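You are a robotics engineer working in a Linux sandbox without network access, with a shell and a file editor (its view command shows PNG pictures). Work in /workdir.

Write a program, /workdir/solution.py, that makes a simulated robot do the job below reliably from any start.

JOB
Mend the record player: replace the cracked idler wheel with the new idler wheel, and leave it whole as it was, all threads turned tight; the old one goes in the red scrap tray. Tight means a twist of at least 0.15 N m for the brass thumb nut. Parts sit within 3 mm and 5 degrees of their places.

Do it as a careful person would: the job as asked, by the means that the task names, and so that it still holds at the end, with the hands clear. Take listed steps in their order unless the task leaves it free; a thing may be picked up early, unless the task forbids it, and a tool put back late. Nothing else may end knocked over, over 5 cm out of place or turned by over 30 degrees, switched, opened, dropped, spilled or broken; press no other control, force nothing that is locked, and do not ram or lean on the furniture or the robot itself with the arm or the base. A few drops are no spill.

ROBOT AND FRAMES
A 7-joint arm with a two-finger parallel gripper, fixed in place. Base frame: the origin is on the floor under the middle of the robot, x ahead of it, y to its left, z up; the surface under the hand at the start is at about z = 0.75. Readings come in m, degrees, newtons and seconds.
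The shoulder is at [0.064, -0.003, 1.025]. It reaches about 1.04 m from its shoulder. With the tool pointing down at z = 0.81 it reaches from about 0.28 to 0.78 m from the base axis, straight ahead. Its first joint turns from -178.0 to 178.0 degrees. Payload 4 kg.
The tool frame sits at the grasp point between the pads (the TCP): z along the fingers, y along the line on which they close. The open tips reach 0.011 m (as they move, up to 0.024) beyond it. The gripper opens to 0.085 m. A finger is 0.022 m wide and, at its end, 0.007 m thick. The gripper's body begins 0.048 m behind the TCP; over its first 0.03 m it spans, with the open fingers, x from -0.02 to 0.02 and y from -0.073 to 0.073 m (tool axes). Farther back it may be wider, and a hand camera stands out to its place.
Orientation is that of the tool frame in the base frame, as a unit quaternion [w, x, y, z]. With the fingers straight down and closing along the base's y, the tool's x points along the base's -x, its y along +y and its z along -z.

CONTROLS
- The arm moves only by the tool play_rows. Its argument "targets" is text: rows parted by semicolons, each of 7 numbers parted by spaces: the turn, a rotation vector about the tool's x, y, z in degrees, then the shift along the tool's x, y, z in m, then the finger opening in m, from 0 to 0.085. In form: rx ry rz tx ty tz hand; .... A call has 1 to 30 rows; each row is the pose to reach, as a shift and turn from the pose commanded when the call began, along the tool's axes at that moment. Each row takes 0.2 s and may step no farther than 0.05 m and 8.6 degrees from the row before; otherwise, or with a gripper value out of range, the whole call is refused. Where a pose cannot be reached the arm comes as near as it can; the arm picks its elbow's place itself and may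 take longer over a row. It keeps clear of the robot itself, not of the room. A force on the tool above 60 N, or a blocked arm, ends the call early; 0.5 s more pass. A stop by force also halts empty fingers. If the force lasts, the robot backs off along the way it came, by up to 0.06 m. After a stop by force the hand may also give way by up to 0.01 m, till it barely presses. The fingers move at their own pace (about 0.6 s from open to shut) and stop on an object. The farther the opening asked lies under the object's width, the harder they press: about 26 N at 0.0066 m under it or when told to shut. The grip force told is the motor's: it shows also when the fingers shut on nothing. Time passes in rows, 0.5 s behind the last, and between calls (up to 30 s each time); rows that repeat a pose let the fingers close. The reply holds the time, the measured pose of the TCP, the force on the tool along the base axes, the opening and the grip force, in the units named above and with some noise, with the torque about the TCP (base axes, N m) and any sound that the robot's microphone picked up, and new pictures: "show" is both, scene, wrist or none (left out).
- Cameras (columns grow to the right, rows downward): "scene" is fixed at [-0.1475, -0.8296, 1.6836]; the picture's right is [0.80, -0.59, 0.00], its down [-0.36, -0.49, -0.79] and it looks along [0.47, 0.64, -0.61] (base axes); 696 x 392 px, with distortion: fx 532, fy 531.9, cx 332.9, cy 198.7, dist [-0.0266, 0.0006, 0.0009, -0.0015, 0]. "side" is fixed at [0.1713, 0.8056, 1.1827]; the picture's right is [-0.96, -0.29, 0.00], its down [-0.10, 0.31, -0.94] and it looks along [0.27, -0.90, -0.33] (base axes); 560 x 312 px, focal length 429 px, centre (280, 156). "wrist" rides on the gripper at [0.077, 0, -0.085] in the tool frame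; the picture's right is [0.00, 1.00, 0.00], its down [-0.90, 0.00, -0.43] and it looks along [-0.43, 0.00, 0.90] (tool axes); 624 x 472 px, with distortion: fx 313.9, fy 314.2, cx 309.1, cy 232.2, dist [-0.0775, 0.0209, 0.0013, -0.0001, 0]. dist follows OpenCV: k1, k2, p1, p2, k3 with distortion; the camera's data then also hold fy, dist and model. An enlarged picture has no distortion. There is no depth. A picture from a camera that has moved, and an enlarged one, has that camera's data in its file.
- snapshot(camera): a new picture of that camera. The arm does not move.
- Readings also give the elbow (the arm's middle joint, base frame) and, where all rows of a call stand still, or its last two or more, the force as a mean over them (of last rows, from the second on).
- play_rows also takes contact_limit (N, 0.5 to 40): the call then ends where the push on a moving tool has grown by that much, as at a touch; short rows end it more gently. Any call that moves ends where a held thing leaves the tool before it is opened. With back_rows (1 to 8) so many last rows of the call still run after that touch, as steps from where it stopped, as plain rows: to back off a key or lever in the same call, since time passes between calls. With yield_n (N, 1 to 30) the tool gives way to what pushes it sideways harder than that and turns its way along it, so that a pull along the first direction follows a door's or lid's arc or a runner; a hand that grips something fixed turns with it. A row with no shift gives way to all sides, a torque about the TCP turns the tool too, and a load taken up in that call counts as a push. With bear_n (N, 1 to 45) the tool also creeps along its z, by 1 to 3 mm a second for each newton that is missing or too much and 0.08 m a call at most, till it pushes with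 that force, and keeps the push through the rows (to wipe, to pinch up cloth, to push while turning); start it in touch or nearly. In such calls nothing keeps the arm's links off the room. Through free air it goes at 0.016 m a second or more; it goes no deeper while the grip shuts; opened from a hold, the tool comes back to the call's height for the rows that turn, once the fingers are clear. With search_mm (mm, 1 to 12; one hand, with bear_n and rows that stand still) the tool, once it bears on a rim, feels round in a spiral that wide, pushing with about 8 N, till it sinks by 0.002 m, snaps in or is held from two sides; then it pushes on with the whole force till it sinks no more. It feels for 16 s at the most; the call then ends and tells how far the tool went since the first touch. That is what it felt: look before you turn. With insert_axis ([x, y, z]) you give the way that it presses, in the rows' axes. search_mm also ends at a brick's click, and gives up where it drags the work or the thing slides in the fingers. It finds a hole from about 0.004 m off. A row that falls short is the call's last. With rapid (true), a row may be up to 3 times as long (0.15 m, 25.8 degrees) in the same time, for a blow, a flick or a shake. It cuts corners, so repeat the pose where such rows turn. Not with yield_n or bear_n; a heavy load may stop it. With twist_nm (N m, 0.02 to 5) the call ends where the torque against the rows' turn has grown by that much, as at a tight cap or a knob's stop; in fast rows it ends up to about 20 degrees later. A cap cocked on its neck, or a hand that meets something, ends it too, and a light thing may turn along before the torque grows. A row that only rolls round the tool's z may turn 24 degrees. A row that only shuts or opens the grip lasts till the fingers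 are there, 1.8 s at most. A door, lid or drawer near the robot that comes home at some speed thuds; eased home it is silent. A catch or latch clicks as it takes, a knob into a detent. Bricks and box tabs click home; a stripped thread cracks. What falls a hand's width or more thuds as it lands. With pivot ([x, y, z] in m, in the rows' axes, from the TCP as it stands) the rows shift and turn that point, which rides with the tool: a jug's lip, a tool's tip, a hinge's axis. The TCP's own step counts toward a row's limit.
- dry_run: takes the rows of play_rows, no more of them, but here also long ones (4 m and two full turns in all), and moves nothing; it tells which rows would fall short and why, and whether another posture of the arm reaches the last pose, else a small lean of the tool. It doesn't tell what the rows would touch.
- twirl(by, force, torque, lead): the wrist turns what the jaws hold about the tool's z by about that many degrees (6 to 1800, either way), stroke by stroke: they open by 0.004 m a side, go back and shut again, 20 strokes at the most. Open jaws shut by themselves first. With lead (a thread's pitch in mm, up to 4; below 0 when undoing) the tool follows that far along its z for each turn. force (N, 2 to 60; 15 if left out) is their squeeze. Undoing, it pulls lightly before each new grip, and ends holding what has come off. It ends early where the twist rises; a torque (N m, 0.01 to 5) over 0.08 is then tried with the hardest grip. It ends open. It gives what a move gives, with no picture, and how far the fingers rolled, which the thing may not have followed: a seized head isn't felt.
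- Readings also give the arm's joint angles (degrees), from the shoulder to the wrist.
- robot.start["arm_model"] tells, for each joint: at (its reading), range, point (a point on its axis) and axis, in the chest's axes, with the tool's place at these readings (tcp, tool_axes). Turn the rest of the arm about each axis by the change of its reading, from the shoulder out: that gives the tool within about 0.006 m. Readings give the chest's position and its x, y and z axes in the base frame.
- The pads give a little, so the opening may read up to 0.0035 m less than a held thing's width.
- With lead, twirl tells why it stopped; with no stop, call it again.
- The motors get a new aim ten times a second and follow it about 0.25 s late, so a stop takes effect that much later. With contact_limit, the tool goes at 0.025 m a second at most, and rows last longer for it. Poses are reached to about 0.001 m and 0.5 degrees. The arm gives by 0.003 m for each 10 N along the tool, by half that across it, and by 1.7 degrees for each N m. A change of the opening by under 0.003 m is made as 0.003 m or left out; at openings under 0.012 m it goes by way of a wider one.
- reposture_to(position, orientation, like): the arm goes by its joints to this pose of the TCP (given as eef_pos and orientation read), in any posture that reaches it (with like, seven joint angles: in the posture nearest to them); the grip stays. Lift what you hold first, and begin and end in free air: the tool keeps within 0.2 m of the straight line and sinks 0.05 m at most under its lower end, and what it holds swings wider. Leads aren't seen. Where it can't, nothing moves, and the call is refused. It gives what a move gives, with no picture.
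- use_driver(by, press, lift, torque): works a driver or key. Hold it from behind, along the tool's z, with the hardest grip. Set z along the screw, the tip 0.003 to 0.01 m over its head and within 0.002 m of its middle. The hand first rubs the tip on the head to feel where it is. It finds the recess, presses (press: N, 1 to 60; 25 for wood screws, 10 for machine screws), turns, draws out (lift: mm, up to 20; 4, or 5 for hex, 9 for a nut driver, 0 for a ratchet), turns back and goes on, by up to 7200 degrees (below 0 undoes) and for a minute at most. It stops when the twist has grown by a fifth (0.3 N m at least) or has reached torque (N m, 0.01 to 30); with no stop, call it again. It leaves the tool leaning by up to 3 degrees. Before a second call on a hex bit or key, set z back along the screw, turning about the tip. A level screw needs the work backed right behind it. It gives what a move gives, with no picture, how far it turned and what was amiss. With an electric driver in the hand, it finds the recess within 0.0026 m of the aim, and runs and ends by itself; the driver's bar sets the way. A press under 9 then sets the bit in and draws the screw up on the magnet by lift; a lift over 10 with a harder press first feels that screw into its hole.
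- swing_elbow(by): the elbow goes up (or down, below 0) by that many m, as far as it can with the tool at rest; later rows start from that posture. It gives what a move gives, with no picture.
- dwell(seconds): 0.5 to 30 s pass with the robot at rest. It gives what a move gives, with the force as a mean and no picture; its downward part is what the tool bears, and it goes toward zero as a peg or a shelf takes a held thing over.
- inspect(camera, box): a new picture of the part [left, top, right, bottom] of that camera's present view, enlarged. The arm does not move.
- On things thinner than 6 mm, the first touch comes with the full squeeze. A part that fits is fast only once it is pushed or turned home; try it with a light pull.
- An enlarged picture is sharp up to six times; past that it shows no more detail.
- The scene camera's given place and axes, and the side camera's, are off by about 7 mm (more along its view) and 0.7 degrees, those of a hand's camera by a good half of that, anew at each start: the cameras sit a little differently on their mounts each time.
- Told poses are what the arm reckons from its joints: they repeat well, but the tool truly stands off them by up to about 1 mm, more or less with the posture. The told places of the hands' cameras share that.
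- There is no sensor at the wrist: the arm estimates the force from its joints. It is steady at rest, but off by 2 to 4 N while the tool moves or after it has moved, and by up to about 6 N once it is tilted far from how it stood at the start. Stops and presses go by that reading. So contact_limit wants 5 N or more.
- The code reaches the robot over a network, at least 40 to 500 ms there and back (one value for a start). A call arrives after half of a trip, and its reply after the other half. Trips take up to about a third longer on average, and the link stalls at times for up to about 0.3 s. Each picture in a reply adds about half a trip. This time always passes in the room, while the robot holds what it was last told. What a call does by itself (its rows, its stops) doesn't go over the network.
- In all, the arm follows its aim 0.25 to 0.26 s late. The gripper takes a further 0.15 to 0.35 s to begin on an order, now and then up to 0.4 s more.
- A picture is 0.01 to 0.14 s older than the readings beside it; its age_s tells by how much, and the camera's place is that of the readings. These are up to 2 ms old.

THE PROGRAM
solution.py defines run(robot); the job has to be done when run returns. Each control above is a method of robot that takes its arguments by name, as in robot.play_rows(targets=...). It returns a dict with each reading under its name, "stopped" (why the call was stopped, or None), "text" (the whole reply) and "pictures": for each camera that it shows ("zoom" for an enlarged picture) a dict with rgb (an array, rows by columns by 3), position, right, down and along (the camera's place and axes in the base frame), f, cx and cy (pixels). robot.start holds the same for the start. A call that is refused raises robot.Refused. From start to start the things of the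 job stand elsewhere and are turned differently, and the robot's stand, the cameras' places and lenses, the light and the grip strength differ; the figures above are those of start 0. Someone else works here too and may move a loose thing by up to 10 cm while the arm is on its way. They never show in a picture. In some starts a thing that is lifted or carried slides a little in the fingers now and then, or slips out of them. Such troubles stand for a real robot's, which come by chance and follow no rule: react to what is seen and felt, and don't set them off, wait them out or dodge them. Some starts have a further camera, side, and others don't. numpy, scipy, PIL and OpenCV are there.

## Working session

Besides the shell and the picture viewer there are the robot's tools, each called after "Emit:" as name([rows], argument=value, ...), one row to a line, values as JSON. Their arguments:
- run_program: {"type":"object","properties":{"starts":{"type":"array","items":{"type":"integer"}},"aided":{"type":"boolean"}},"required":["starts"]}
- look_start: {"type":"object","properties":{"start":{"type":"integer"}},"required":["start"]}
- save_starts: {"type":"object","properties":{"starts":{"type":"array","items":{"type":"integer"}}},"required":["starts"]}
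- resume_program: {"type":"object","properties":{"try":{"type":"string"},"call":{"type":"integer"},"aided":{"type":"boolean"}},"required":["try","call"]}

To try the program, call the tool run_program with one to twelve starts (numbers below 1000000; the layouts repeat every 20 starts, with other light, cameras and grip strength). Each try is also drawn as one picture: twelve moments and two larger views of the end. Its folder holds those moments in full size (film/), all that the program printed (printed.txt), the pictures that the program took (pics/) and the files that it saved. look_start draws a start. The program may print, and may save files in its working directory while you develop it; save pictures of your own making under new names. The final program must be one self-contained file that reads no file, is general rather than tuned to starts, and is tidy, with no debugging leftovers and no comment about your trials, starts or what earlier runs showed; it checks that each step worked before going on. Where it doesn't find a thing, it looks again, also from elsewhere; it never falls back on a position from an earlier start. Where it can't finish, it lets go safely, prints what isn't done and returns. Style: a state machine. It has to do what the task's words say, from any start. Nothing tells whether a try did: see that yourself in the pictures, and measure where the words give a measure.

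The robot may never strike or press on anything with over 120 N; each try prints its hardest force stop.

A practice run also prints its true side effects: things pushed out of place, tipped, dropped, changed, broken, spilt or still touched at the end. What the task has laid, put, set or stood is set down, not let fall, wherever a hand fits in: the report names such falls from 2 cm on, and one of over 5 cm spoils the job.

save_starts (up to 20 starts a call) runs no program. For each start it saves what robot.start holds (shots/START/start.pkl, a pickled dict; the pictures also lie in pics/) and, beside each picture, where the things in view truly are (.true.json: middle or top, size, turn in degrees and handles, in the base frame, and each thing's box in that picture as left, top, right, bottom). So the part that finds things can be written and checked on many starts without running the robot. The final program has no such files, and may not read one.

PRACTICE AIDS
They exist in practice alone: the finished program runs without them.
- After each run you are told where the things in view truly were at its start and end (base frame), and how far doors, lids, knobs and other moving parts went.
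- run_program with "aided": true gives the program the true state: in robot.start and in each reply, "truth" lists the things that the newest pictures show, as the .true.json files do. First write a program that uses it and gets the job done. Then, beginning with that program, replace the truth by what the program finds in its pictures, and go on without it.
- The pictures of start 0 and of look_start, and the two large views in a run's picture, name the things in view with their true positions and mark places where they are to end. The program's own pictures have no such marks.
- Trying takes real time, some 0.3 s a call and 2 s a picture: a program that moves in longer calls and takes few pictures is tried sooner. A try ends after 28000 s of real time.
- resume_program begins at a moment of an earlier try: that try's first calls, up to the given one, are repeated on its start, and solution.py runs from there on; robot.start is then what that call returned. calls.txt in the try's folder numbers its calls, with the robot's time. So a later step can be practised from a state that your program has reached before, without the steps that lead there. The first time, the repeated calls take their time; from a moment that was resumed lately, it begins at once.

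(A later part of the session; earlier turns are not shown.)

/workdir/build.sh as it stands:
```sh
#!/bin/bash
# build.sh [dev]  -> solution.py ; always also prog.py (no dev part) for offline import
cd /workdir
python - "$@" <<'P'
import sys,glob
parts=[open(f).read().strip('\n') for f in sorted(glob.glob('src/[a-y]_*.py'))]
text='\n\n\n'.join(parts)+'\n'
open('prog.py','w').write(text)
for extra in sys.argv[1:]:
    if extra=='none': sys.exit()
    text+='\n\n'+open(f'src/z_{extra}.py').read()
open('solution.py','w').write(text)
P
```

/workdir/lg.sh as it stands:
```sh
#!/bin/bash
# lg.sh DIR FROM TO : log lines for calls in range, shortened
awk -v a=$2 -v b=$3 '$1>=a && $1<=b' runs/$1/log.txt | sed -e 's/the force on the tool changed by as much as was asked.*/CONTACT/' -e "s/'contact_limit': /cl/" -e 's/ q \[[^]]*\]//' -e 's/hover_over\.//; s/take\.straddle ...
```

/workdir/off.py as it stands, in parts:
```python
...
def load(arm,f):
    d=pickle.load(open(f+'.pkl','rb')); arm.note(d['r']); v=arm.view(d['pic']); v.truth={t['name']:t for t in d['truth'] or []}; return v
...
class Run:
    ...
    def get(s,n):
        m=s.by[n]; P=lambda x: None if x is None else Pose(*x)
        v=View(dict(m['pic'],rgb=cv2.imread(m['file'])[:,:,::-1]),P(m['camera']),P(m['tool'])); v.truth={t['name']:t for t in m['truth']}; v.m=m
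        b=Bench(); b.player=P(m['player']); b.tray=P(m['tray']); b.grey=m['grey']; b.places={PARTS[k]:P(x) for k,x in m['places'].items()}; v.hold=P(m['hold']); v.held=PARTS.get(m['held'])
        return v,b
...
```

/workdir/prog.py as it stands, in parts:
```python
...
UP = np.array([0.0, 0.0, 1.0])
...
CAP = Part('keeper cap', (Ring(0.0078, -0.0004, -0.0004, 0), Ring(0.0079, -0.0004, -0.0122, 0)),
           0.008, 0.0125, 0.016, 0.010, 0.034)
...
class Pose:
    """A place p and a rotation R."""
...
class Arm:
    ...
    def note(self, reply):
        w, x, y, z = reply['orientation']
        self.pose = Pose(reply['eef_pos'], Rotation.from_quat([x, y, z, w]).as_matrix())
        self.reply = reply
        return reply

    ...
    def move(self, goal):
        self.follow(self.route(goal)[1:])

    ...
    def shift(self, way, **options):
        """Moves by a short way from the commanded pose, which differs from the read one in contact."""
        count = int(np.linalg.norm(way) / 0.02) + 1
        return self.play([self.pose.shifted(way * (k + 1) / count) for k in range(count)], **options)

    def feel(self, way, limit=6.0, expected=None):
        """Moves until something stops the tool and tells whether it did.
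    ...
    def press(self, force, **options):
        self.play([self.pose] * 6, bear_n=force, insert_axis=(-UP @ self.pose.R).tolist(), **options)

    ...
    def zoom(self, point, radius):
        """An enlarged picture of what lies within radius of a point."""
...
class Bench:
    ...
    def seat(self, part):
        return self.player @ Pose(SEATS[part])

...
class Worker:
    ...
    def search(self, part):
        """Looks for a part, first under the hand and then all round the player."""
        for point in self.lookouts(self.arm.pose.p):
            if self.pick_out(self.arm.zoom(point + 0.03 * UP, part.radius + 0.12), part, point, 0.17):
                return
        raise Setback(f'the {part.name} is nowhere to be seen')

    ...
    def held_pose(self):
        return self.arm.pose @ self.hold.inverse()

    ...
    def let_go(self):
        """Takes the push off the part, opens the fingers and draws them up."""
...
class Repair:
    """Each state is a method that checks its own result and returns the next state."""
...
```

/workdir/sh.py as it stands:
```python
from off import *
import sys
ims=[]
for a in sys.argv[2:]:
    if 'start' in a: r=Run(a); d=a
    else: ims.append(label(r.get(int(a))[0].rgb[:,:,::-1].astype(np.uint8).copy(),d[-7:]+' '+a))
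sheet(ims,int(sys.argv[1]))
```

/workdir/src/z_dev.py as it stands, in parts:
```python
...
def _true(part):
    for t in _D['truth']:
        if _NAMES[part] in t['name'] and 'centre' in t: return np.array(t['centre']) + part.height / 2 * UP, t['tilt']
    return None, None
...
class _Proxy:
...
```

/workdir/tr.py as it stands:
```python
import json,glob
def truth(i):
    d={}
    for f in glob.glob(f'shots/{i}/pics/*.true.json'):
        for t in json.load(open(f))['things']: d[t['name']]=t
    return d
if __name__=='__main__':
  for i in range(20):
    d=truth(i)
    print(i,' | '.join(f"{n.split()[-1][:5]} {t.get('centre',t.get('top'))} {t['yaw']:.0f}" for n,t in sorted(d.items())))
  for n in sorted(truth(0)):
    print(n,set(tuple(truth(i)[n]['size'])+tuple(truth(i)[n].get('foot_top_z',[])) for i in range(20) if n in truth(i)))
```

Emit:
run_program(starts=[0], aided=true)

```text
start 0: the program ran to its end; ended at 47 s after 43 calls; force stops 0; side effects: none; picture: runs/012_start0/film.png
truly, at the start (base frame, m): portable record player middle [0.388, -0.012, 0.815], turned -97.0 degrees; new idler wheel middle [0.59, 0.29, 0.771], turned 180.0 degrees; record platter middle [0.399, 0.032, 0.846], turned -97.0 degrees; brass thumb nut middle [0.399, 0.032, 0.873], turned -97.0 degrees; red scrap tray top [0.582, -0.27, 0.754], turned -109.0 degrees; spares board middle [0.59, 0.29, 0.762], turned -90.0 degrees
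truly, at the end (base frame, m): portable record player middle [0.388, -0.012, 0.815], turned -97.0 degrees; new idler wheel middle [0.59, 0.29, 0.771], turned 180.0 degrees; record platter middle [0.399, 0.032, 0.846], turned -97.0 degrees; brass thumb nut middle [0.399, 0.032, 0.873], turned -97.0 degrees; red scrap tray top [0.582, -0.27, 0.754], turned -109.0 degrees; spares board middle [0.59, 0.29, 0.762], turned -90.0 degrees; record player leaflet middle [0.762, 0.042, 0.883], turned -91.0 degrees
[0, 0, 0] 0  [0.0, 0.0, -0.2] [0.0, 0.0, 0.0]
[0, 0, 0] 0  [0.0, 0.0, -0.1] [0.0, 0.0, 0.0]
[0, 0, 0] 0  [0.0, 0.0, -0.1] [0.0, 0.0, 0.0]
[0, 0, -20] 0  [0.1, -0.2, -0.3] [0.29, -0.15, 0.0]
[0, 0, 20] 0  [0.0, -0.3, -0.1] [0.43, -0.23, 0.0]
[0, 0, -20] 0  [0.2, -0.2, -0.5] [0.29, -0.15, 0.0]
[0, 0, 20] 0  [-0.2, -0.7, 0.0] [0.43, -0.23, 0.0]
[0, 0, -20] 0  [0.1, -0.3, 0.1] [0.29, -0.15, 0.0]
[0, 0, 20] 0  [0.0, -0.6, 0.5] [0.43, -0.23, 0.0]
[0, 0, -20] 4  [0.2, -0.6, -0.2] [0.43, -0.23, 0.0]
[0, 0, 20] 4  [0.2, -0.7, 0.2] [0.43, -0.23, 0.0]
[0, 0, -20] 4  [0.3, -0.5, 0.3] [0.43, -0.23, 0.0]
[0, 0, 20] 4  [-0.1, -0.7, -0.4] [0.43, -0.23, 0.0]
[0, 0, -20] 0 {'contact_limit': 6} [0.2, -0.5, -0.1] [0.29, -0.15, 0.0]
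[0, 0, 20] 0  [0.1, -0.6, 0.7] [0.43, -0.23, 0.0]
[0, 0, -20] 0 {'contact_limit': 6} [0.2, -0.3, 0.0] [0.29, -0.15, 0.0]
[0, 0, 20] 0  [0.4, -0.4, -0.1] [0.43, -0.23, 0.0]
[0, 0, -20] 0 {'contact_limit': 6} [0.4, -0.5, -0.2] [0.29, -0.15, 0.0]
[0, 0, 20] 0  [-0.2, 0.2, 0.4] [0.43, -0.23, 0.0]
[0, 0, -2] 0 {'contact_limit': 6} [0.4, -0.2, -0.3] [0.43, -0.23, 0.0]
[0, 0, -2] 0 {'contact_limit': 6} [0.3, 0.0, 0.2] [0.43, -0.23, 0.0]
[0, 0, -2] 0 {'contact_limit': 6} [0.3, -0.2, -0.3] [0.29, -0.15, 0.0]
[0, 0, -2] 0 {'contact_limit': 6} [0.2, -0.5, -0.4] [0.29, -0.15, 0.0]
[0, 0, -2] 0 {'contact_limit': 6} [0.1, -0.4, 0.3] [0.43, -0.23, 0.0]
[0, 0, -2] 0 {'contact_limit': 6} [0.3, -0.3, 0.1] [0.43, -0.23, 0.0]
[0.3, 0, 0] 0  [-0.1, -0.4, 0.3] [0.43, -0.23, 0.0]
[0.3, 0, 0] 0  [-0.4, -0.4, 0.3] [0.43, -0.23, 0.0]
[0.3, 0, 0] 0  [-0.7, -0.4, 0.3] [0.43, -0.23, 0.0]
[0.3, 0, 0] 0  [-0.1, -0.8, 0.2] [0.43, -0.23, 0.0]
[0.3, 0, 0] 0  [-0.5, -0.8, 0.1] [0.43, -0.23, 0.0]
[0.3, 0, 0] 0  [-0.8, -0.8, 0.2] [0.43, -0.23, 0.0]
[0, 1, 0] 0  [-0.2, -1.1, 0.3] [0.43, -0.23, 0.0]
[0, 1, 0] 0  [-0.3, -0.6, 0.2] [0.43, -0.23, 0.0]
[0, 1, 0] 0  [0.2, -0.6, 0.1] [0.43, -0.23, 0.0]
[0, 1, 0] 0  [0.3, -0.1, 0.0] [0.43, -0.23, 0.0]
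[20, 20, 0] 0  [0.4, -0.2, 0.9] [0.32, -0.26, 0.0]
[-20, -20, 0] 0  [-0.6, -1.0, -1.2] [0.43, -0.23, 0.0]
[20, 20, 0] 0  [0.2, -0.8, 0.2] [0.29, -0.15, 0.0]
[-20, -20, 0] 0  [-0.0, -0.8, 0.1] [0.47, -0.33, 0.0]
dwell [-0.0, -0.6, -0.1]
dwell [-0.0, -0.6, -0.1]
```

```bash
cd /workdir && cat runs/011_start15/printed.txt | tail -5; cat runs/011_start0/printed.txt | tail -12; grep -h "force on the tool changed" runs/011_start15/log.txt | head -1 | sed 's/.*stopped/stopped/'; ./lg.sh 011_start15 135 270 170 | grep -v settle
```

```text
[call 186 t 454] Could not put the platter back: the platter left the fingers
The record player is mended.
calls 264 sim 720 real 1035
[call 148 t 381] Could not put the cracked wheel in the scrap tray: the cracked idler wheel does not show from close by
[call 189 t 429] Could not put the cracked wheel in the scrap tray: the cracked idler wheel does not show from close by
[call 253 t 516] Could not press the keeper cap on: the keeper cap left the fingers
[call 282 t 561] Could not press the keeper cap on: the fingers met something beside the keeper cap
[call 294 t 572] Could not press the keeper cap on: the fingers met something beside the keeper cap
[call 329 t 638] Could not press the keeper cap on: the keeper cap does not show from close by
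[call 381 t 728] Could not press the keeper cap on: the keeper cap does not show from close by
[call 419 t 792] Could not press the keeper cap on: the keeper cap does not show from close by
Not done: press the keeper cap on; put the platter back; put the thumb nut on the spindle; turn the thumb nut tight
calls 421 sim 795 real 1088
stopped in row 2: the force on the tool changed by as much as was asked; the commanded pose now lies on the row's line, as far along as the tool got 
138  391.0 slide_on.str.feel 2 {cl6.0} [387.4 655.0 789.4] F [1.5, -0.4, 2.6] g 0.0665 0.0  
139  393.0 slide_on.take.set_opening.play 1  [387.6 654.9 789.7] F [1.8, 0.1, 1.7] g 0.0502 44.2  
140  394.2 slide_on.take.lift 1 {cl30} [387.1 655.3 801.8] F [0.2, 0.3, 1.9] g 0.0502 44.6  
141  399.3 slide_on.bring_over.travel 22  [329.5 400.4 914.2] F [-2.8, -1.2, 0.6] g 0.0502 44.6  
142  401.0 slide_on.bring_over.travel 5  [322.3 371.6 878.5] F [-1.3, -1.5, 2.2] g 0.0502 44.6  
143  402.1 slide_on.bring_over.travel.move 2  [322.4 371.3 879.7] F [-1.4, -1.4, 1.7] g 0.0502 44.3  
144  402.1   TRACK [0.2 -0.1 0.0] yaw -37.86 support 0.87
145  402.1   HOLD new idler wheel slid(tool) [0.2 0.1 0.4] tilt 1.7 | err(tool) [-0.1 0.1 2.2] tilt 1
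146  405.1 slide_on.feel 2 {cl6.0} [322.5 371.6 848.5] F [-0.5, 0.3, 3.9] g 0.0502 44.5 stopped in row 2: CONTACT
147  406.4 leave_seated.let_go.set_opening.play 1  [322.5 371.6 848.5] F [-0.3, 0.6, 3.4] g 0.0665 0.1  
148  407.6 leave_seated.let_go 2  [322.6 371.8 874.1] F [-2.1, -0.3, 1.3] g 0.0665 0.1  
149  407.6   LOOK new idler wheel True [np.float64(1.0)] moved [0.2 0.1 -0.1] tilt 0.0 pin -1.2 | err [0.5 0.5 -1.4] tilt 0
149  407.6 STATE FIT_CAP
150  409.7 slide_on.str.travel 5  [384.3 349.1 889.6] F [-1.6, 0.8, 1.6] g 0.0334 0.1  
151  410.8 slide_on.str.travel.move 2  [385.1 350.1 872.2] F [-2.9, -1.0, 1.5] g 0.0334 0.0  
152  410.8   LOOK keeper cap True [np.float64(0.97), np.float64(0.33)] moved [-0.1 0.0 -0.0] tilt 0.0 pin None | err [0.5 0.6 -0.4] tilt 0
156  416.3 slide_on.str.feel 2 {cl6.0} [384.4 349.5 845.9] F [-1.7, -0.8, 1.6] g 0.0334 0.1  
157  417.8 slide_on.take.set_opening.play 1  [384.4 349.6 846.1] F [-1.5, -0.7, 1.6] g 0.016 45.3  
158  419.0 slide_on.take.lift 1 {cl30} [385.1 349.5 858.3] F [-0.8, -0.1, 0.6] g 0.016 45.5  
159  421.1 slide_on.bring_over.travel 7  [323.2 374.3 882.4] F [-1.1, 0.3, 2.6] g 0.016 44.7  
160  422.2 slide_on.bring_over.travel.move 2  [324.6 374.4 882.0] F [-1.4, -0.5, 2.8] g 0.016 44.9  
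161  422.2   TRACK [-0.3 0.1 0.0] yaw -37.94 support 0.76
162  422.2   HOLD keeper cap slid(tool) [1.4 -0.1 -0.6] tilt 7.4 | err(tool) [1.5 -0.6 0.9] tilt 0
166  426.1   TRACK [0.1 0.0 0.0] yaw -38.02 support 0.81
167  426.1   HOLD keeper cap slid(tool) [-0.0 0.0 -0.0] tilt 0.6 | err(tool) [0.8 -0.2 0.2] tilt 8
171  432.1 slide_on.feel 2 {cl6.0} [322.4 372.3 862.5] F [-2.5, 0.1, 1.4] g 0.016 44.2 stopped in row 2: CONTACT
172  434.0 press.play 6 {'bear_n': 18.0} [322.4 372.4 861.5] F [-4.8, -2.4, 17.1] g 0.016 44.3  
173  434.9 leave_seated.let_go.ease_off 1  [322.5 372.3 861.6] F [-3.9, -1.2, 11.4] g 0.016 44.8  
174  437.0 leave_seated.let_go.set_opening.play 1  [322.4 372.4 862.7] F [-1.9, 0.1, -0.5] g 0.0334 0.0  
175  438.1 leave_seated.let_go 2  [322.7 371.7 882.3] F [-3.2, -1.4, -0.1] g 0.0338 0.1  
176  438.1   LOOK keeper cap True [np.float64(0.85), np.float64(0.38), np.float64(0.34)] moved [-1.0 -1.2 -2.6] tilt 0.0 pin -1.0 | err [-0.7 -0.2 -3.5] tilt 0
176  438.1 STATE FIT_PLATTER
177  442.6 slide_on.str.travel 14  [146.2 600.7 882.4] F [-2.0, -1.1, 0.0] g 0.0578 0.1  
178  443.9 slide_on.str.travel.move 3  [146.2 599.2 828.7] F [-3.2, 0.2, 0.5] g 0.0581 0.1  
179  443.9   LOOK platter True [np.float64(0.93), np.float64(0.08), np.float64(0.06)] moved [-0.2 0.2 0.0] tilt 0.2 pin None | err [-0.0 0.5 -0.7] tilt 0
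183  449.5 slide_on.str.feel 2 {cl6.0} [144.9 598.8 802.1] F [-1.4, -2.4, 0.7] g 0.0578 0.1  
184  451.3 slide_on.take.set_opening.play 1  [145.4 599.4 802.9] F [-1.0, -0.6, 3.3] g 0.0376 44.2  
185  452.5 slide_on.take.lift 1 {cl30} [145.5 598.9 814.1] F [-1.6, -0.4, -1.4] g 0.0376 44.7  
186  453.8 slide_on.bring_over.travel 22  [150.4 594.2 859.4] F [-2.1, -0.2, -0.2] g 0.0118 2.5 stopped in row 4: the held thing left the tool; the commanded pose is now 
186  453.8 SETBACK the platter left the fingers
187  455.3 attempt.recover.set_opening.play 1  [149.9 594.5 859.8] F [-1.8, 0.3, -0.2] g 0.03 0.1  
188  456.6 attempt.recover.rise_to.move 3  [150.4 594.0 889.2] F [-1.6, 0.4, 0.2] g 0.03 0.1  
188  456.6 STATE FIT_PLATTER
189  458.9 slide_on.str.search.lookouts.look_down_on.rise_to.move 8  [150.4 593.7 1070.7] F [-0.7, 1.7, 0.8] g 0.0851 0.0  
190  460.2 slide_on.str.search.lookouts.look_down_on.move 3  [155.3 624.1 1067.5] F [-1.4, 0.7, 1.1] g 0.0851 0.1  
192  460.2   PICK platter True [145.8 601.4 791.2] 0 | true [146.0 601.0 792.0] 0
193  464.7 slide_on.str.travel 11  [145.8 601.9 1068.8] F [-0.9, -1.6, 1.5] g 0.0585 0.3  
194  467.4 slide_on.str.travel.move 10  [145.1 600.7 827.4] F [-1.0, -1.5, -1.0] g 0.0585 0.0  
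195  467.4   LOOK platter True [np.float64(0.92), np.float64(0.1)] moved [-0.5 0.1 -0.0] tilt 0.2 pin None | err [-0.7 0.5 -0.8] tilt 0
197  470.7 slide_on.str.feel 2 {cl6.0} [145.4 602.0 802.1] F [-2.0, -1.5, 1.3] g 0.0585 0.1  
198  472.5 slide_on.take.set_opening.play 1  [145.4 602.4 803.1] F [-1.8, -0.2, 3.7] g 0.0376 44.6  
199  473.7 slide_on.take.lift 1 {cl30} [145.2 601.6 814.4] F [-2.5, 0.2, -2.3] g 0.0376 44.6  
200  478.8 slide_on.bring_over.travel 22  [303.8 449.1 945.9] F [-0.1, -0.3, -2.3] g 0.0369 41.7  
201  480.1 slide_on.bring_over.travel 3  [322.9 430.1 946.0] F [-1.1, 0.8, -1.1] g 0.0369 41.7  
202  481.2 slide_on.bring_over.travel.move 2  [322.7 431.5 945.2] F [-1.4, 0.9, -2.0] g 0.0369 41.3  
203  481.2   HOLD platter slid(tool) [0.3 -0.2 0.4] tilt 0.6 | err(tool) [0.3 0.1 1.1] tilt 1
207  488.7 slide_on.feel 4 {cl6.0} [323.0 430.2 878.6] F [-0.6, -0.2, -1.4] g 0.0369 41.6 stopped in row 4: CONTACT
208  490.0 leave_seated.let_go.set_opening.play 1  [323.1 430.3 878.7] F [-0.5, 0.0, 0.9] g 0.0585 0.1  
209  491.1 leave_seated.let_go 2  [322.8 430.3 904.9] F [-1.1, 0.2, 0.9] g 0.0585 0.1  
210  491.1   LOOK platter True [np.float64(0.94)] moved [-0.2 -0.1 0.1] tilt 0.2 pin -0.1 | err [-0.6 0.7 -0.6] tilt 0
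210  491.1 STATE FIT_NUT
211  494.6 slide_on.str.travel 12  [432.9 400.3 904.2] F [-0.2, 0.5, 1.3] g 0.0426 0.0  
212  495.9 slide_on.str.travel.move 3  [432.4 399.7 871.9] F [-1.7, -1.1, 0.6] g 0.0426 0.0  
213  495.9   LOOK thumb nut True [np.float64(0.71), np.float64(0.14), np.float64(0.15)] moved [-0.3 0.6 -0.0] tilt 0.0 pin None | err [0.5 0.5 -0.5] tilt 0
217  501.5 slide_on.str.feel 2 {cl6.0} [431.9 400.7 845.7] F [-1.0, -1.2, 1.6] g 0.0426 0.0  
218  503.5 slide_on.take.set_opening.play 1  [432.2 400.8 846.1] F [-0.7, -1.2, 1.9] g 0.0258 45.0  
219  504.6 slide_on.take.lift 1 {cl30} [432.1 400.7 858.7] F [-0.4, -0.3, 0.4] g 0.0258 44.8  
220  508.0 slide_on.bring_over.travel 13  [321.8 429.8 917.2] F [-0.8, -0.9, 1.5] g 0.0258 44.9  
221  509.1 slide_on.bring_over.travel.move 2  [321.9 429.7 917.7] F [-0.8, -0.6, 1.5] g 0.0255 44.8  
222  509.1   TRACK [0.1 0.2 0.0] yaw -38.02 support 0.74
223  509.1   HOLD thumb nut slid(tool) [0.5 -0.4 0.1] tilt 0.8 | err(tool) [0.5 -0.1 0.9] tilt 0
227  515.0 slide_on.feel 2 {cl6.0} [322.0 428.6 899.0] F [-0.8, -1.4, 1.8] g 0.0255 44.8 stopped in row 2: CONTACT
228  516.3 let_go.set_opening.play 1  [322.0 428.6 898.9] F [-0.9, -1.3, 1.5] g 0.0426 0.1  
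229  517.4 let_go 2  [322.7 428.4 924.9] F [1.4, -0.5, -0.3] g 0.0426 0.0  
229  517.4 STATE TIGHTEN_NUT
230  518.6 tighten_nut.straddle.travel.move 2  [322.4 429.9 924.1] F [0.7, -0.5, 2.0] g 0.0426 0.0  
231  518.6   TRACK [0.2 -0.3 0.0] yaw -38.02 support 0.76
232  518.6   LOOK thumb nut True [np.float64(0.89), np.float64(0.08)] moved [0.1 0.3 -0.2] tilt 0.0 pin 5.7 | err [0.7 0.6 -0.8] tilt 0
234  522.2 tighten_nut.straddle.feel 2 {cl6.0} [322.2 429.0 897.7] F [-0.8, -1.0, 1.7] g 0.0426 0.0  
235  585.3 tighten_nut.turn_nut.twirl 1 {'by': 1800, 'lead': 1.0, 'force': 15, 'torque': 0.3} [322.9 429.5 897.3] F [-0.1, -0.3, 2.0] g 0.0384 0.1  ['fingers rolled: 920.
236  586.4 tighten_nut.turn_nut 2  [322.9 428.9 923.5] F [-2.0, 0.7, -1.6] g 0.0384 0.1  
237  587.4 tighten_nut.turn_nut.raise_elbow 1 {'by': 0.3} [323.0 428.7 923.0] F [-2.0, 0.7, -1.3] g 0.0384 0.1  ['out of reach, approached as far as the arm can: row 1']
238  592.6 tighten_nut.straddle.travel 22  [322.6 430.2 923.8] F [-1.9, 0.7, 3.5] g 0.0426 0.1  
239  594.7 tighten_nut.straddle.travel 7  [322.7 430.3 924.7] F [-0.4, -0.6, 1.9] g 0.0426 0.0  
240  595.8 tighten_nut.straddle.travel.move 2  [323.0 429.2 923.6] F [-0.8, -0.9, 2.0] g 0.0426 0.1  
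241  595.8   TRACK [-0.0 -0.0 0.0] yaw -38.02 support 0.77
242  595.8   LOOK thumb nut True [np.float64(0.92), np.float64(0.08)] moved [0.0 -0.0 -2.4] tilt 0.0 pin 3.4 | err [0.7 0.6 -0.2] tilt 0
246  601.7 tighten_nut.straddle.feel 2 {cl6.0} [323.3 429.2 895.5] F [-1.5, -2.1, 1.5] g 0.0426 0.0  
247  665.3 tighten_nut.turn_nut.twirl 1 {'by': 1800, 'lead': 1.0, 'force': 15, 'torque': 0.3} [322.7 429.8 894.2] F [-2.9, 1.3, 2.3] g 0.038 0.0  ['fingers rolled: 920.0'
248  666.4 tighten_nut.turn_nut 2  [323.1 429.8 920.3] F [-2.3, 0.1, 1.5] g 0.038 0.0  
249  667.4 tighten_nut.turn_nut.raise_elbow 1 {'by': 0.3} [322.8 429.7 919.9] F [-2.4, -0.2, 1.4] g 0.038 0.1  ['out of reach, approached as far as the arm can: row 1']
250  672.6 tighten_nut.straddle.travel 22  [323.1 429.4 922.0] F [-1.1, -1.6, 0.9] g 0.0422 0.0  
251  674.7 tighten_nut.straddle.travel 7  [323.1 429.9 922.4] F [-2.6, 0.7, -0.2] g 0.0422 0.1  
252  675.8 tighten_nut.straddle.travel.move 2  [322.9 429.6 921.2] F [-1.4, 1.1, 1.1] g 0.0422 0.0  
253  675.8   TRACK [0.0 0.1 0.0] yaw -38.02 support 0.78
254  675.8   LOOK thumb nut True [np.float64(0.92), np.float64(0.06)] moved [-0.0 0.0 -2.6] tilt 0.0 pin 0.8 | err [0.7 0.6 -0.8] tilt 0
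256  679.5 tighten_nut.straddle.feel 2 {cl6.0} [322.8 429.2 893.5] F [-0.5, -1.0, 1.6] g 0.0422 0.1  
257  709.9 tighten_nut.turn_nut.twirl 1 {'by': 1800, 'lead': 1.0, 'force': 15, 'torque': 0.3} [322.8 428.8 892.9] F [-3.5, -1.8, 2.0] g 0.0384 0.1 the twist at the wrist 
258  711.1 tighten_nut.turn_nut 2  [322.6 429.2 918.9] F [-2.1, -0.9, 1.0] g 0.0384 0.1  
259  712.1 tighten_nut.turn_nut.raise_elbow 1 {'by': 0.3} [322.7 429.1 918.6] F [-2.2, -0.9, 0.9] g 0.0384 0.0  ['out of reach, approached as far as the arm can: row 1']
260  716.2 tighten_nut.travel 16  [322.5 429.4 919.1] F [0.0, -0.4, 0.7] g 0.0426 0.1  
261  717.3 tighten_nut.travel.move 2  [322.6 429.9 919.8] F [-0.3, -0.3, 0.2] g 0.0426 0.1  
262  717.3   TRACK [-0.5 0.3 0.0] yaw -38.02 support 0.8
263  717.3   LOOK thumb nut True [np.float64(0.93), np.float64(0.07)] moved [-0.0 0.0 -0.7] tilt 0.0 pin 0.0 | err [0.2 0.9 -0.5] tilt 0
264  720.2 attempt.rise_to.move 7  [322.7 429.4 1069.9] F [-2.2, 0.9, -0.6] g 0.0426 0.0  
```

```bash
cd /workdir && awk '$1>=171 && $1<=176' runs/011_start15/log.txt | cut -c1-400; grep -n heard runs/011_start15/log.txt | sed 's/ \[.*heard/ heard/' | cut -c1-150; python - <<'E'
from off import *
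r=Run('011_start15')
for n in (95,111,176,203):
    v,b=r.get(n); print(n,[(k,t.get('centre'),t.get('tilt')) for k,t in v.truth.items() if 'cap' in k or 'new' in k])
E
python sh.py 3 011_start15 95 162 167 176 111 152; sed -n 172,176p runs/011_start15/calls.txt | cut -c1-200
```

```text
171  432.1 fit_cap.slide_on.feel.shift.play 2 {'contact_limit': 6.0} [322.4 372.3 862.5] F [-2.5, 0.1, 1.4] g 0.016 44.2 q [57, 28, 3, 108, -1, 37, 1] stopped in row 2: the force on the tool changed by as much as was asked; the commanded pose now lies on the row's line, as far along as the tool got 
172  434.0 fit_cap.press.play 6 {'bear_n': 18.0} [322.4 372.4 861.5] F [-4.8, -2.4, 17.1] g 0.016 44.3 q [57, 28, 2, 108, -1, 36, 1]  
173  434.9 fit_cap.leave_seated.let_go.ease_off.shift.play 1  [322.5 372.3 861.6] F [-3.9, -1.2, 11.4] g 0.016 44.8 q [57, 28, 2, 108, -1, 36, 1]  
174  437.0 fit_cap.leave_seated.let_go.set_opening.play 1  [322.4 372.4 862.7] F [-1.9, 0.1, -0.5] g 0.0334 0.0 q [57, 28, 2, 108, -1, 37, 1]  
175  438.1 fit_cap.leave_seated.let_go.shift.play 2  [322.7 371.7 882.3] F [-3.2, -1.4, -0.1] g 0.0338 0.1 q [57, 26, 2, 107, -1, 40, 1]  
176  438.1   LOOK keeper cap True [np.float64(0.85), np.float64(0.38), np.float64(0.34)] moved [-1.0 -1.2 -2.6] tilt 0.0 pin -1.0 | err [-0.7 -0.2 -3.5] tilt 0
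176  438.1 STATE FIT_PLATTER
100:101  335.4 remove_cap.set_aside.take.lift.shift.play 2 {'contact_limit': 30} heard: pop']
95 [('new idler wheel', [0.389, 0.658, 0.771], 0), ('white keeper cap', [0.324, 0.374, 0.841], 0)]
111 [('new idler wheel', [0.389, 0.658, 0.771], 0), ('white keeper cap', [0.384, 0.349, 0.826], 0)]
176 [('new idler wheel', [0.324, 0.374, 0.83], 0), ('white keeper cap', [0.324, 0.374, 0.843], 0)]
203 [('new idler wheel', [0.324, 0.374, 0.83], 0), ('white keeper cap', [0.324, 0.374, 0.843], 0)]
172 434.0 s play_rows
173 434.9 s play_rows
174 437.0 s play_rows
175 438.1 s play_rows
176 438.3 s inspect
```

View /workdir/v/a.png

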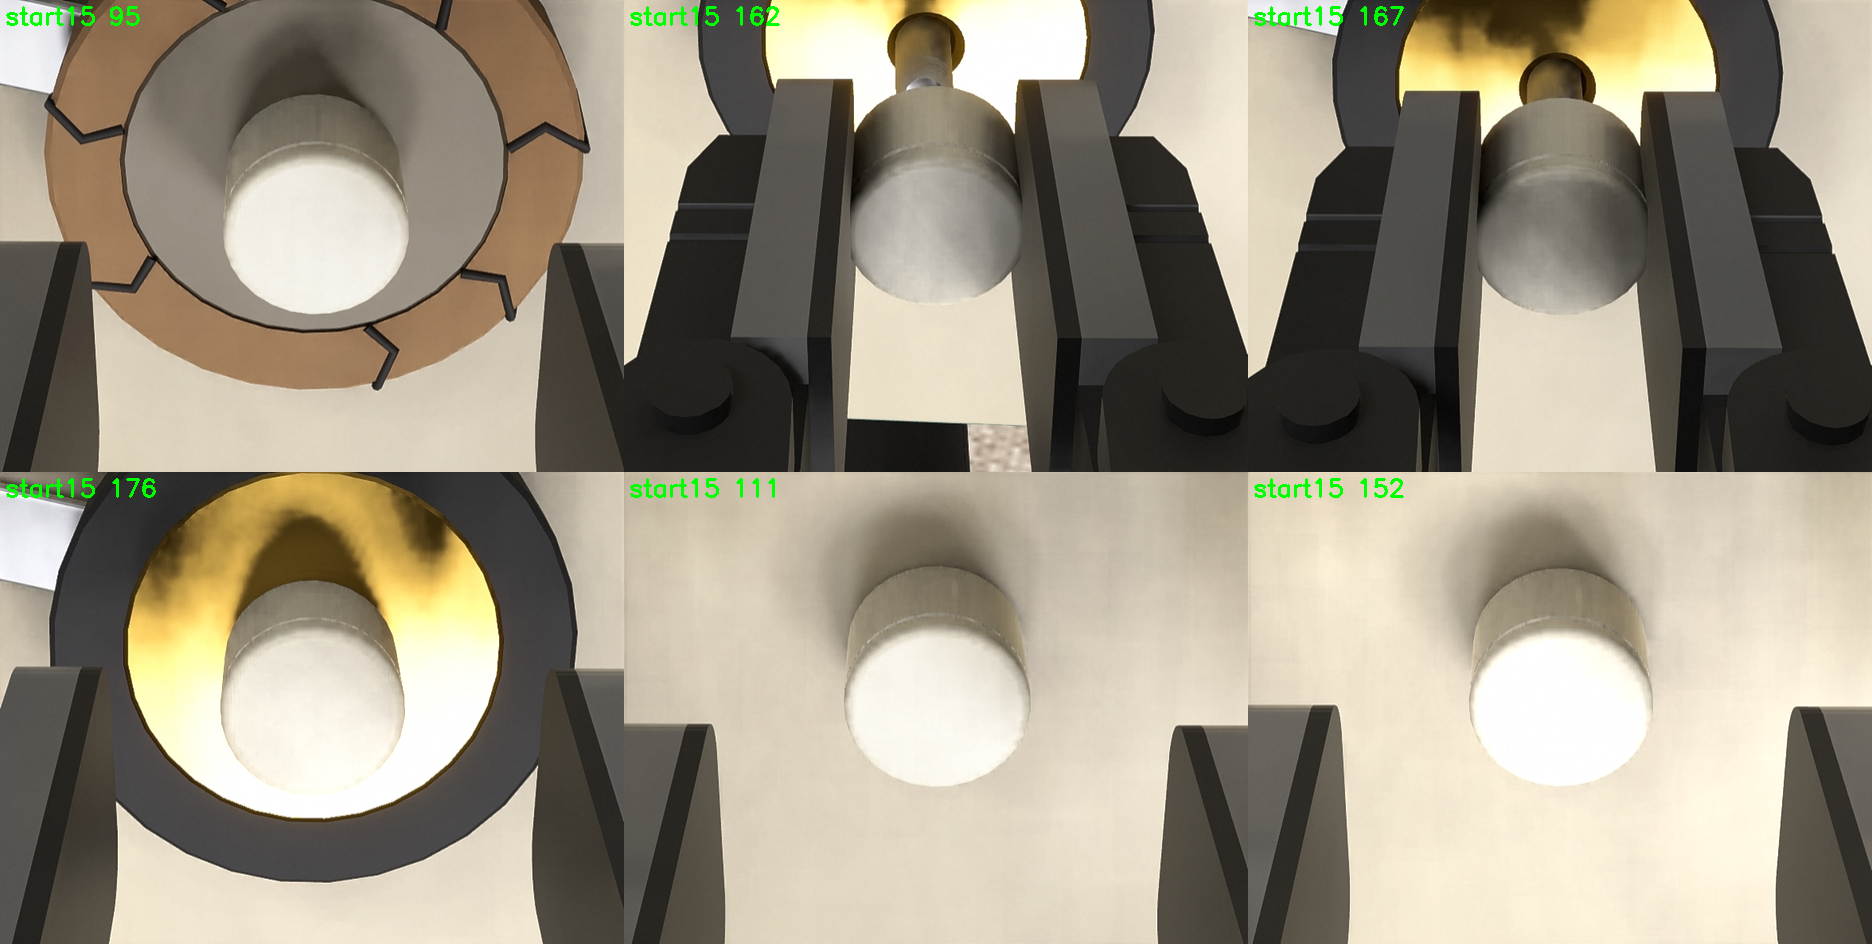

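```bash
cd /workdir && cat > mkres.py <<'E'
# mkres.py RUNDIR N : writes src/z_res.py, which rebuilds the program's knowledge at call N of that run
import sys,pickle,base64,zlib,re,numpy as np
d,n=sys.argv[1],int(sys.argv[2]); s=int(re.search(r'start(\d+)',d).group(1))
views=pickle.load(open(f'runs/{d}/views.pkl','rb'))
m=[v for v in views if v['n']>=n][0] if len(sys.argv)<4 else [v for v in views if v['n']==int(sys.argv[3])][0]
L=lambda x: x.tolist() if isinstance(x,np.ndarray) else [L(y) for y in x] if isinstance(x,(list,tuple)) else {k:L(y) for k,y in x.items()} if isinstance(x,dict) else float(x) if isinstance(x,np.floating) else x
try: st=pickle.load(open(f'runs/{d}/start.pkl','rb'))
except FileNotFoundError: st=pickle.load(open(f'shots/{s}/start.pkl','rb'))
st={k:v for k,v in st.items() if k not in('truth','text')}
st['pictures']={'wrist':{k:v for k,v in st['pictures']['wrist'].items() if k!='rgb'}}
m={k:m.get(k) for k in('player','tray','grey','places','held','hold','mount','rest')}
open('src/z_res.py','w').write(f'_RES={L(m)!r}\n_ST={L(st)!r}\n'+'''
def _resume(robot):
    _D['log'] = open('log.txt', 'w'); px = _Proxy(robot); now = robot.start
    _ST['pictures']['wrist']['rgb'] = np.zeros((472, 624, 3)); px.start = _ST
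    _D['job'] = job = Repair(px); job.arm.note(now); job.arm.opening = now['finger_gap']
    P = lambda x: x and Pose(x[0], np.array(x[1])); parts = {p.name: p for p in _NAMES}
    b = job.bench; b.player, b.tray, b.grey, b.platter_rest = P(_RES['player']), P(_RES['tray']), np.array(_RES['grey']), P(_RES['rest'])
    b.places = {parts[k]: P(x) for k, x in _RES['places'].items()}; job.arm.mount = P(_RES['mount'])
    job.arm.held = parts.get(_RES['held']); job.worker.hold = P(_RES['hold'])
    if job.arm.held: job.arm.opening = 0.0
    return job
def run(robot):
    t0 = time.time(); job = _resume(robot)
    try: _after(job)
    except Exception: print(traceback.format_exc()[-900:])
    finally:
        pickle.dump(_D['views'], open('views.pkl', 'wb')); print('calls', _D['n'], 'sim %.0f real %.0f' % (_D['t'], time.time() - t0))
''')
E
python mkres.py 011_start15 161 && cat > src/z_exp.py <<'E'
def _after(job):
    arm, w, b = job.arm, job.worker, job.bench
    def say(tag):
        r = arm.reply; print(tag, _mm(arm.pose.p), r['ft_force'], r['stopped'] and r['stopped'][:70], [l for l in r['text'].split('\n') if 'heard' in l])
    def tr():
        arm.zoom(b.seat(CAP).p, 0.03); print('   truth', _true(CAP))
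    arm.move(Pose(b.seat(CAP).p + 0.02 * UP, w.held_pose().R) @ w.hold); say('over')
    arm.feel(-0.025 * UP, expected=0.016); say('touch'); tr()
    for f in (10, 14, 18, 22, 26, 30, 35):
        arm.press(f); say('press %d' % f)
    tr()
    for k in range(14):
        arm.shift(0.0015 * UP); say('up')
        if 'heard' in arm.reply['text']: break
    tr()
    arm.shift(0.004 * UP); say('up')
    arm.feel(-0.02 * UP, limit=35); say('feel35'); tr()
    arm.shift(-0.003 * UP); say('down'); tr()
    w.let_go(); tr()
E
./build.sh dev res exp
```

```text
(no output)
```

Emit:
resume_program(try="011_start15", call=160, aided=true)

```text
start 15: the program ran to its end; ended at 460 s after 35 calls; force stops 0; side effects: none; picture: runs/013_start15/film.png
truly, at the start (base frame, m): portable record player middle [0.355, 0.397, 0.815], turned -38.0 degrees; new idler wheel middle [0.389, 0.658, 0.771], turned -135.0 degrees; record platter middle [0.322, 0.429, 0.846], turned -38.0 degrees; brass thumb nut middle [0.322, 0.429, 0.873], turned -38.0 degrees; red scrap tray top [0.749, 0.229, 0.754], turned -72.0 degrees
truly, at the end (base frame, m): portable record player middle [0.355, 0.397, 0.815], turned -38.0 degrees; new idler wheel middle [0.324, 0.374, 0.83], turned -144.0 degrees; record platter middle [0.145, 0.599, 0.771], turned -15.0 degrees; white keeper cap middle [0.324, 0.374, 0.841], turned -47.0 degrees; brass thumb nut middle [0.432, 0.4, 0.826], turned 109.0 degrees; cracked idler wheel middle [0.749, 0.23, 0.758], turned -79.0 degrees; red scrap tray top [0.749, 0.229, 0.754], turned -72.0 degrees; spares board middle [0.389, 0.658, 0.762], turned -45.0 degrees; record player leaflet middle [0.686, 0.601, 0.883], turned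 -45.0 degrees
over [323.5 374.2 881.0] [-1.8, 0.1, 3.2] None []
touch [324.0 374.8 861.2] [-2.5, 0.7, -1.3] stopped in row 2: the force on the tool changed by as much as was aske ['heard: snap']
   truth (array([0.324  , 0.374  , 0.84725]), 0)
press 10 [323.9 374.7 861.2] [-4.6, -2.3, 9.4] None []
press 14 [323.9 374.7 861.2] [-5.6, -3.7, 14.9] None []
press 18 [323.9 374.7 861.2] [-6.1, -4.7, 18.7] None []
press 22 [323.9 374.7 861.2] [-7.0, -5.6, 22.7] None []
press 26 [324.0 374.7 861.2] [-7.4, -6.6, 26.6] None []
press 30 [324.0 374.8 860.9] [-8.0, -7.4, 29.8] None []
press 35 [324.4 375.4 859.3] [-7.5, -6.8, 34.8] None []
   truth (array([0.324  , 0.374  , 0.84725]), 1)
up [324.4 375.5 859.3] [-6.9, -6.2, 31.5] None []
up [324.4 375.5 859.3] [-6.8, -5.6, 29.6] None []
up [324.4 375.5 859.3] [-6.0, -4.5, 25.6] None []
up [324.4 375.5 859.3] [-5.8, -4.3, 23.8] None []
up [324.4 375.5 859.3] [-5.1, -3.2, 19.7] None []
up [324.5 375.5 859.3] [-5.0, -3.0, 17.9] None []
up [324.4 375.6 859.3] [-4.3, -1.9, 14.3] None []
up [324.4 375.6 859.3] [-4.0, -1.5, 12.4] None []
up [324.4 375.6 859.3] [-3.4, -0.6, 8.3] None []
up [324.5 375.6 859.3] [-3.2, -0.1, 6.3] None []
up [324.5 375.6 859.3] [-2.2, 1.1, 3.1] None []
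up [324.5 375.6 859.3] [-1.5, 2.7, 2.0] None []
up [324.5 375.7 859.3] [-0.4, 2.2, -1.6] None []
up [324.5 375.7 859.3] [-0.3, 2.7, -3.7] None []
   truth (array([0.324  , 0.374  , 0.84725]), 1)
up [324.5 375.7 859.3] [0.8, 4.5, -10.9] None []
feel35 [324.4 375.5 859.3] [-4.5, -2.9, 24.6] None []
   truth (array([0.324  , 0.374  , 0.84725]), 0)
down [324.4 375.6 859.3] [-5.1, -5.9, 30.7] None []
   truth (array([0.324  , 0.374  , 0.84725]), 0)
   truth (array([0.324  , 0.374  , 0.84725]), 0)
calls 35 sim 460 real 76
```

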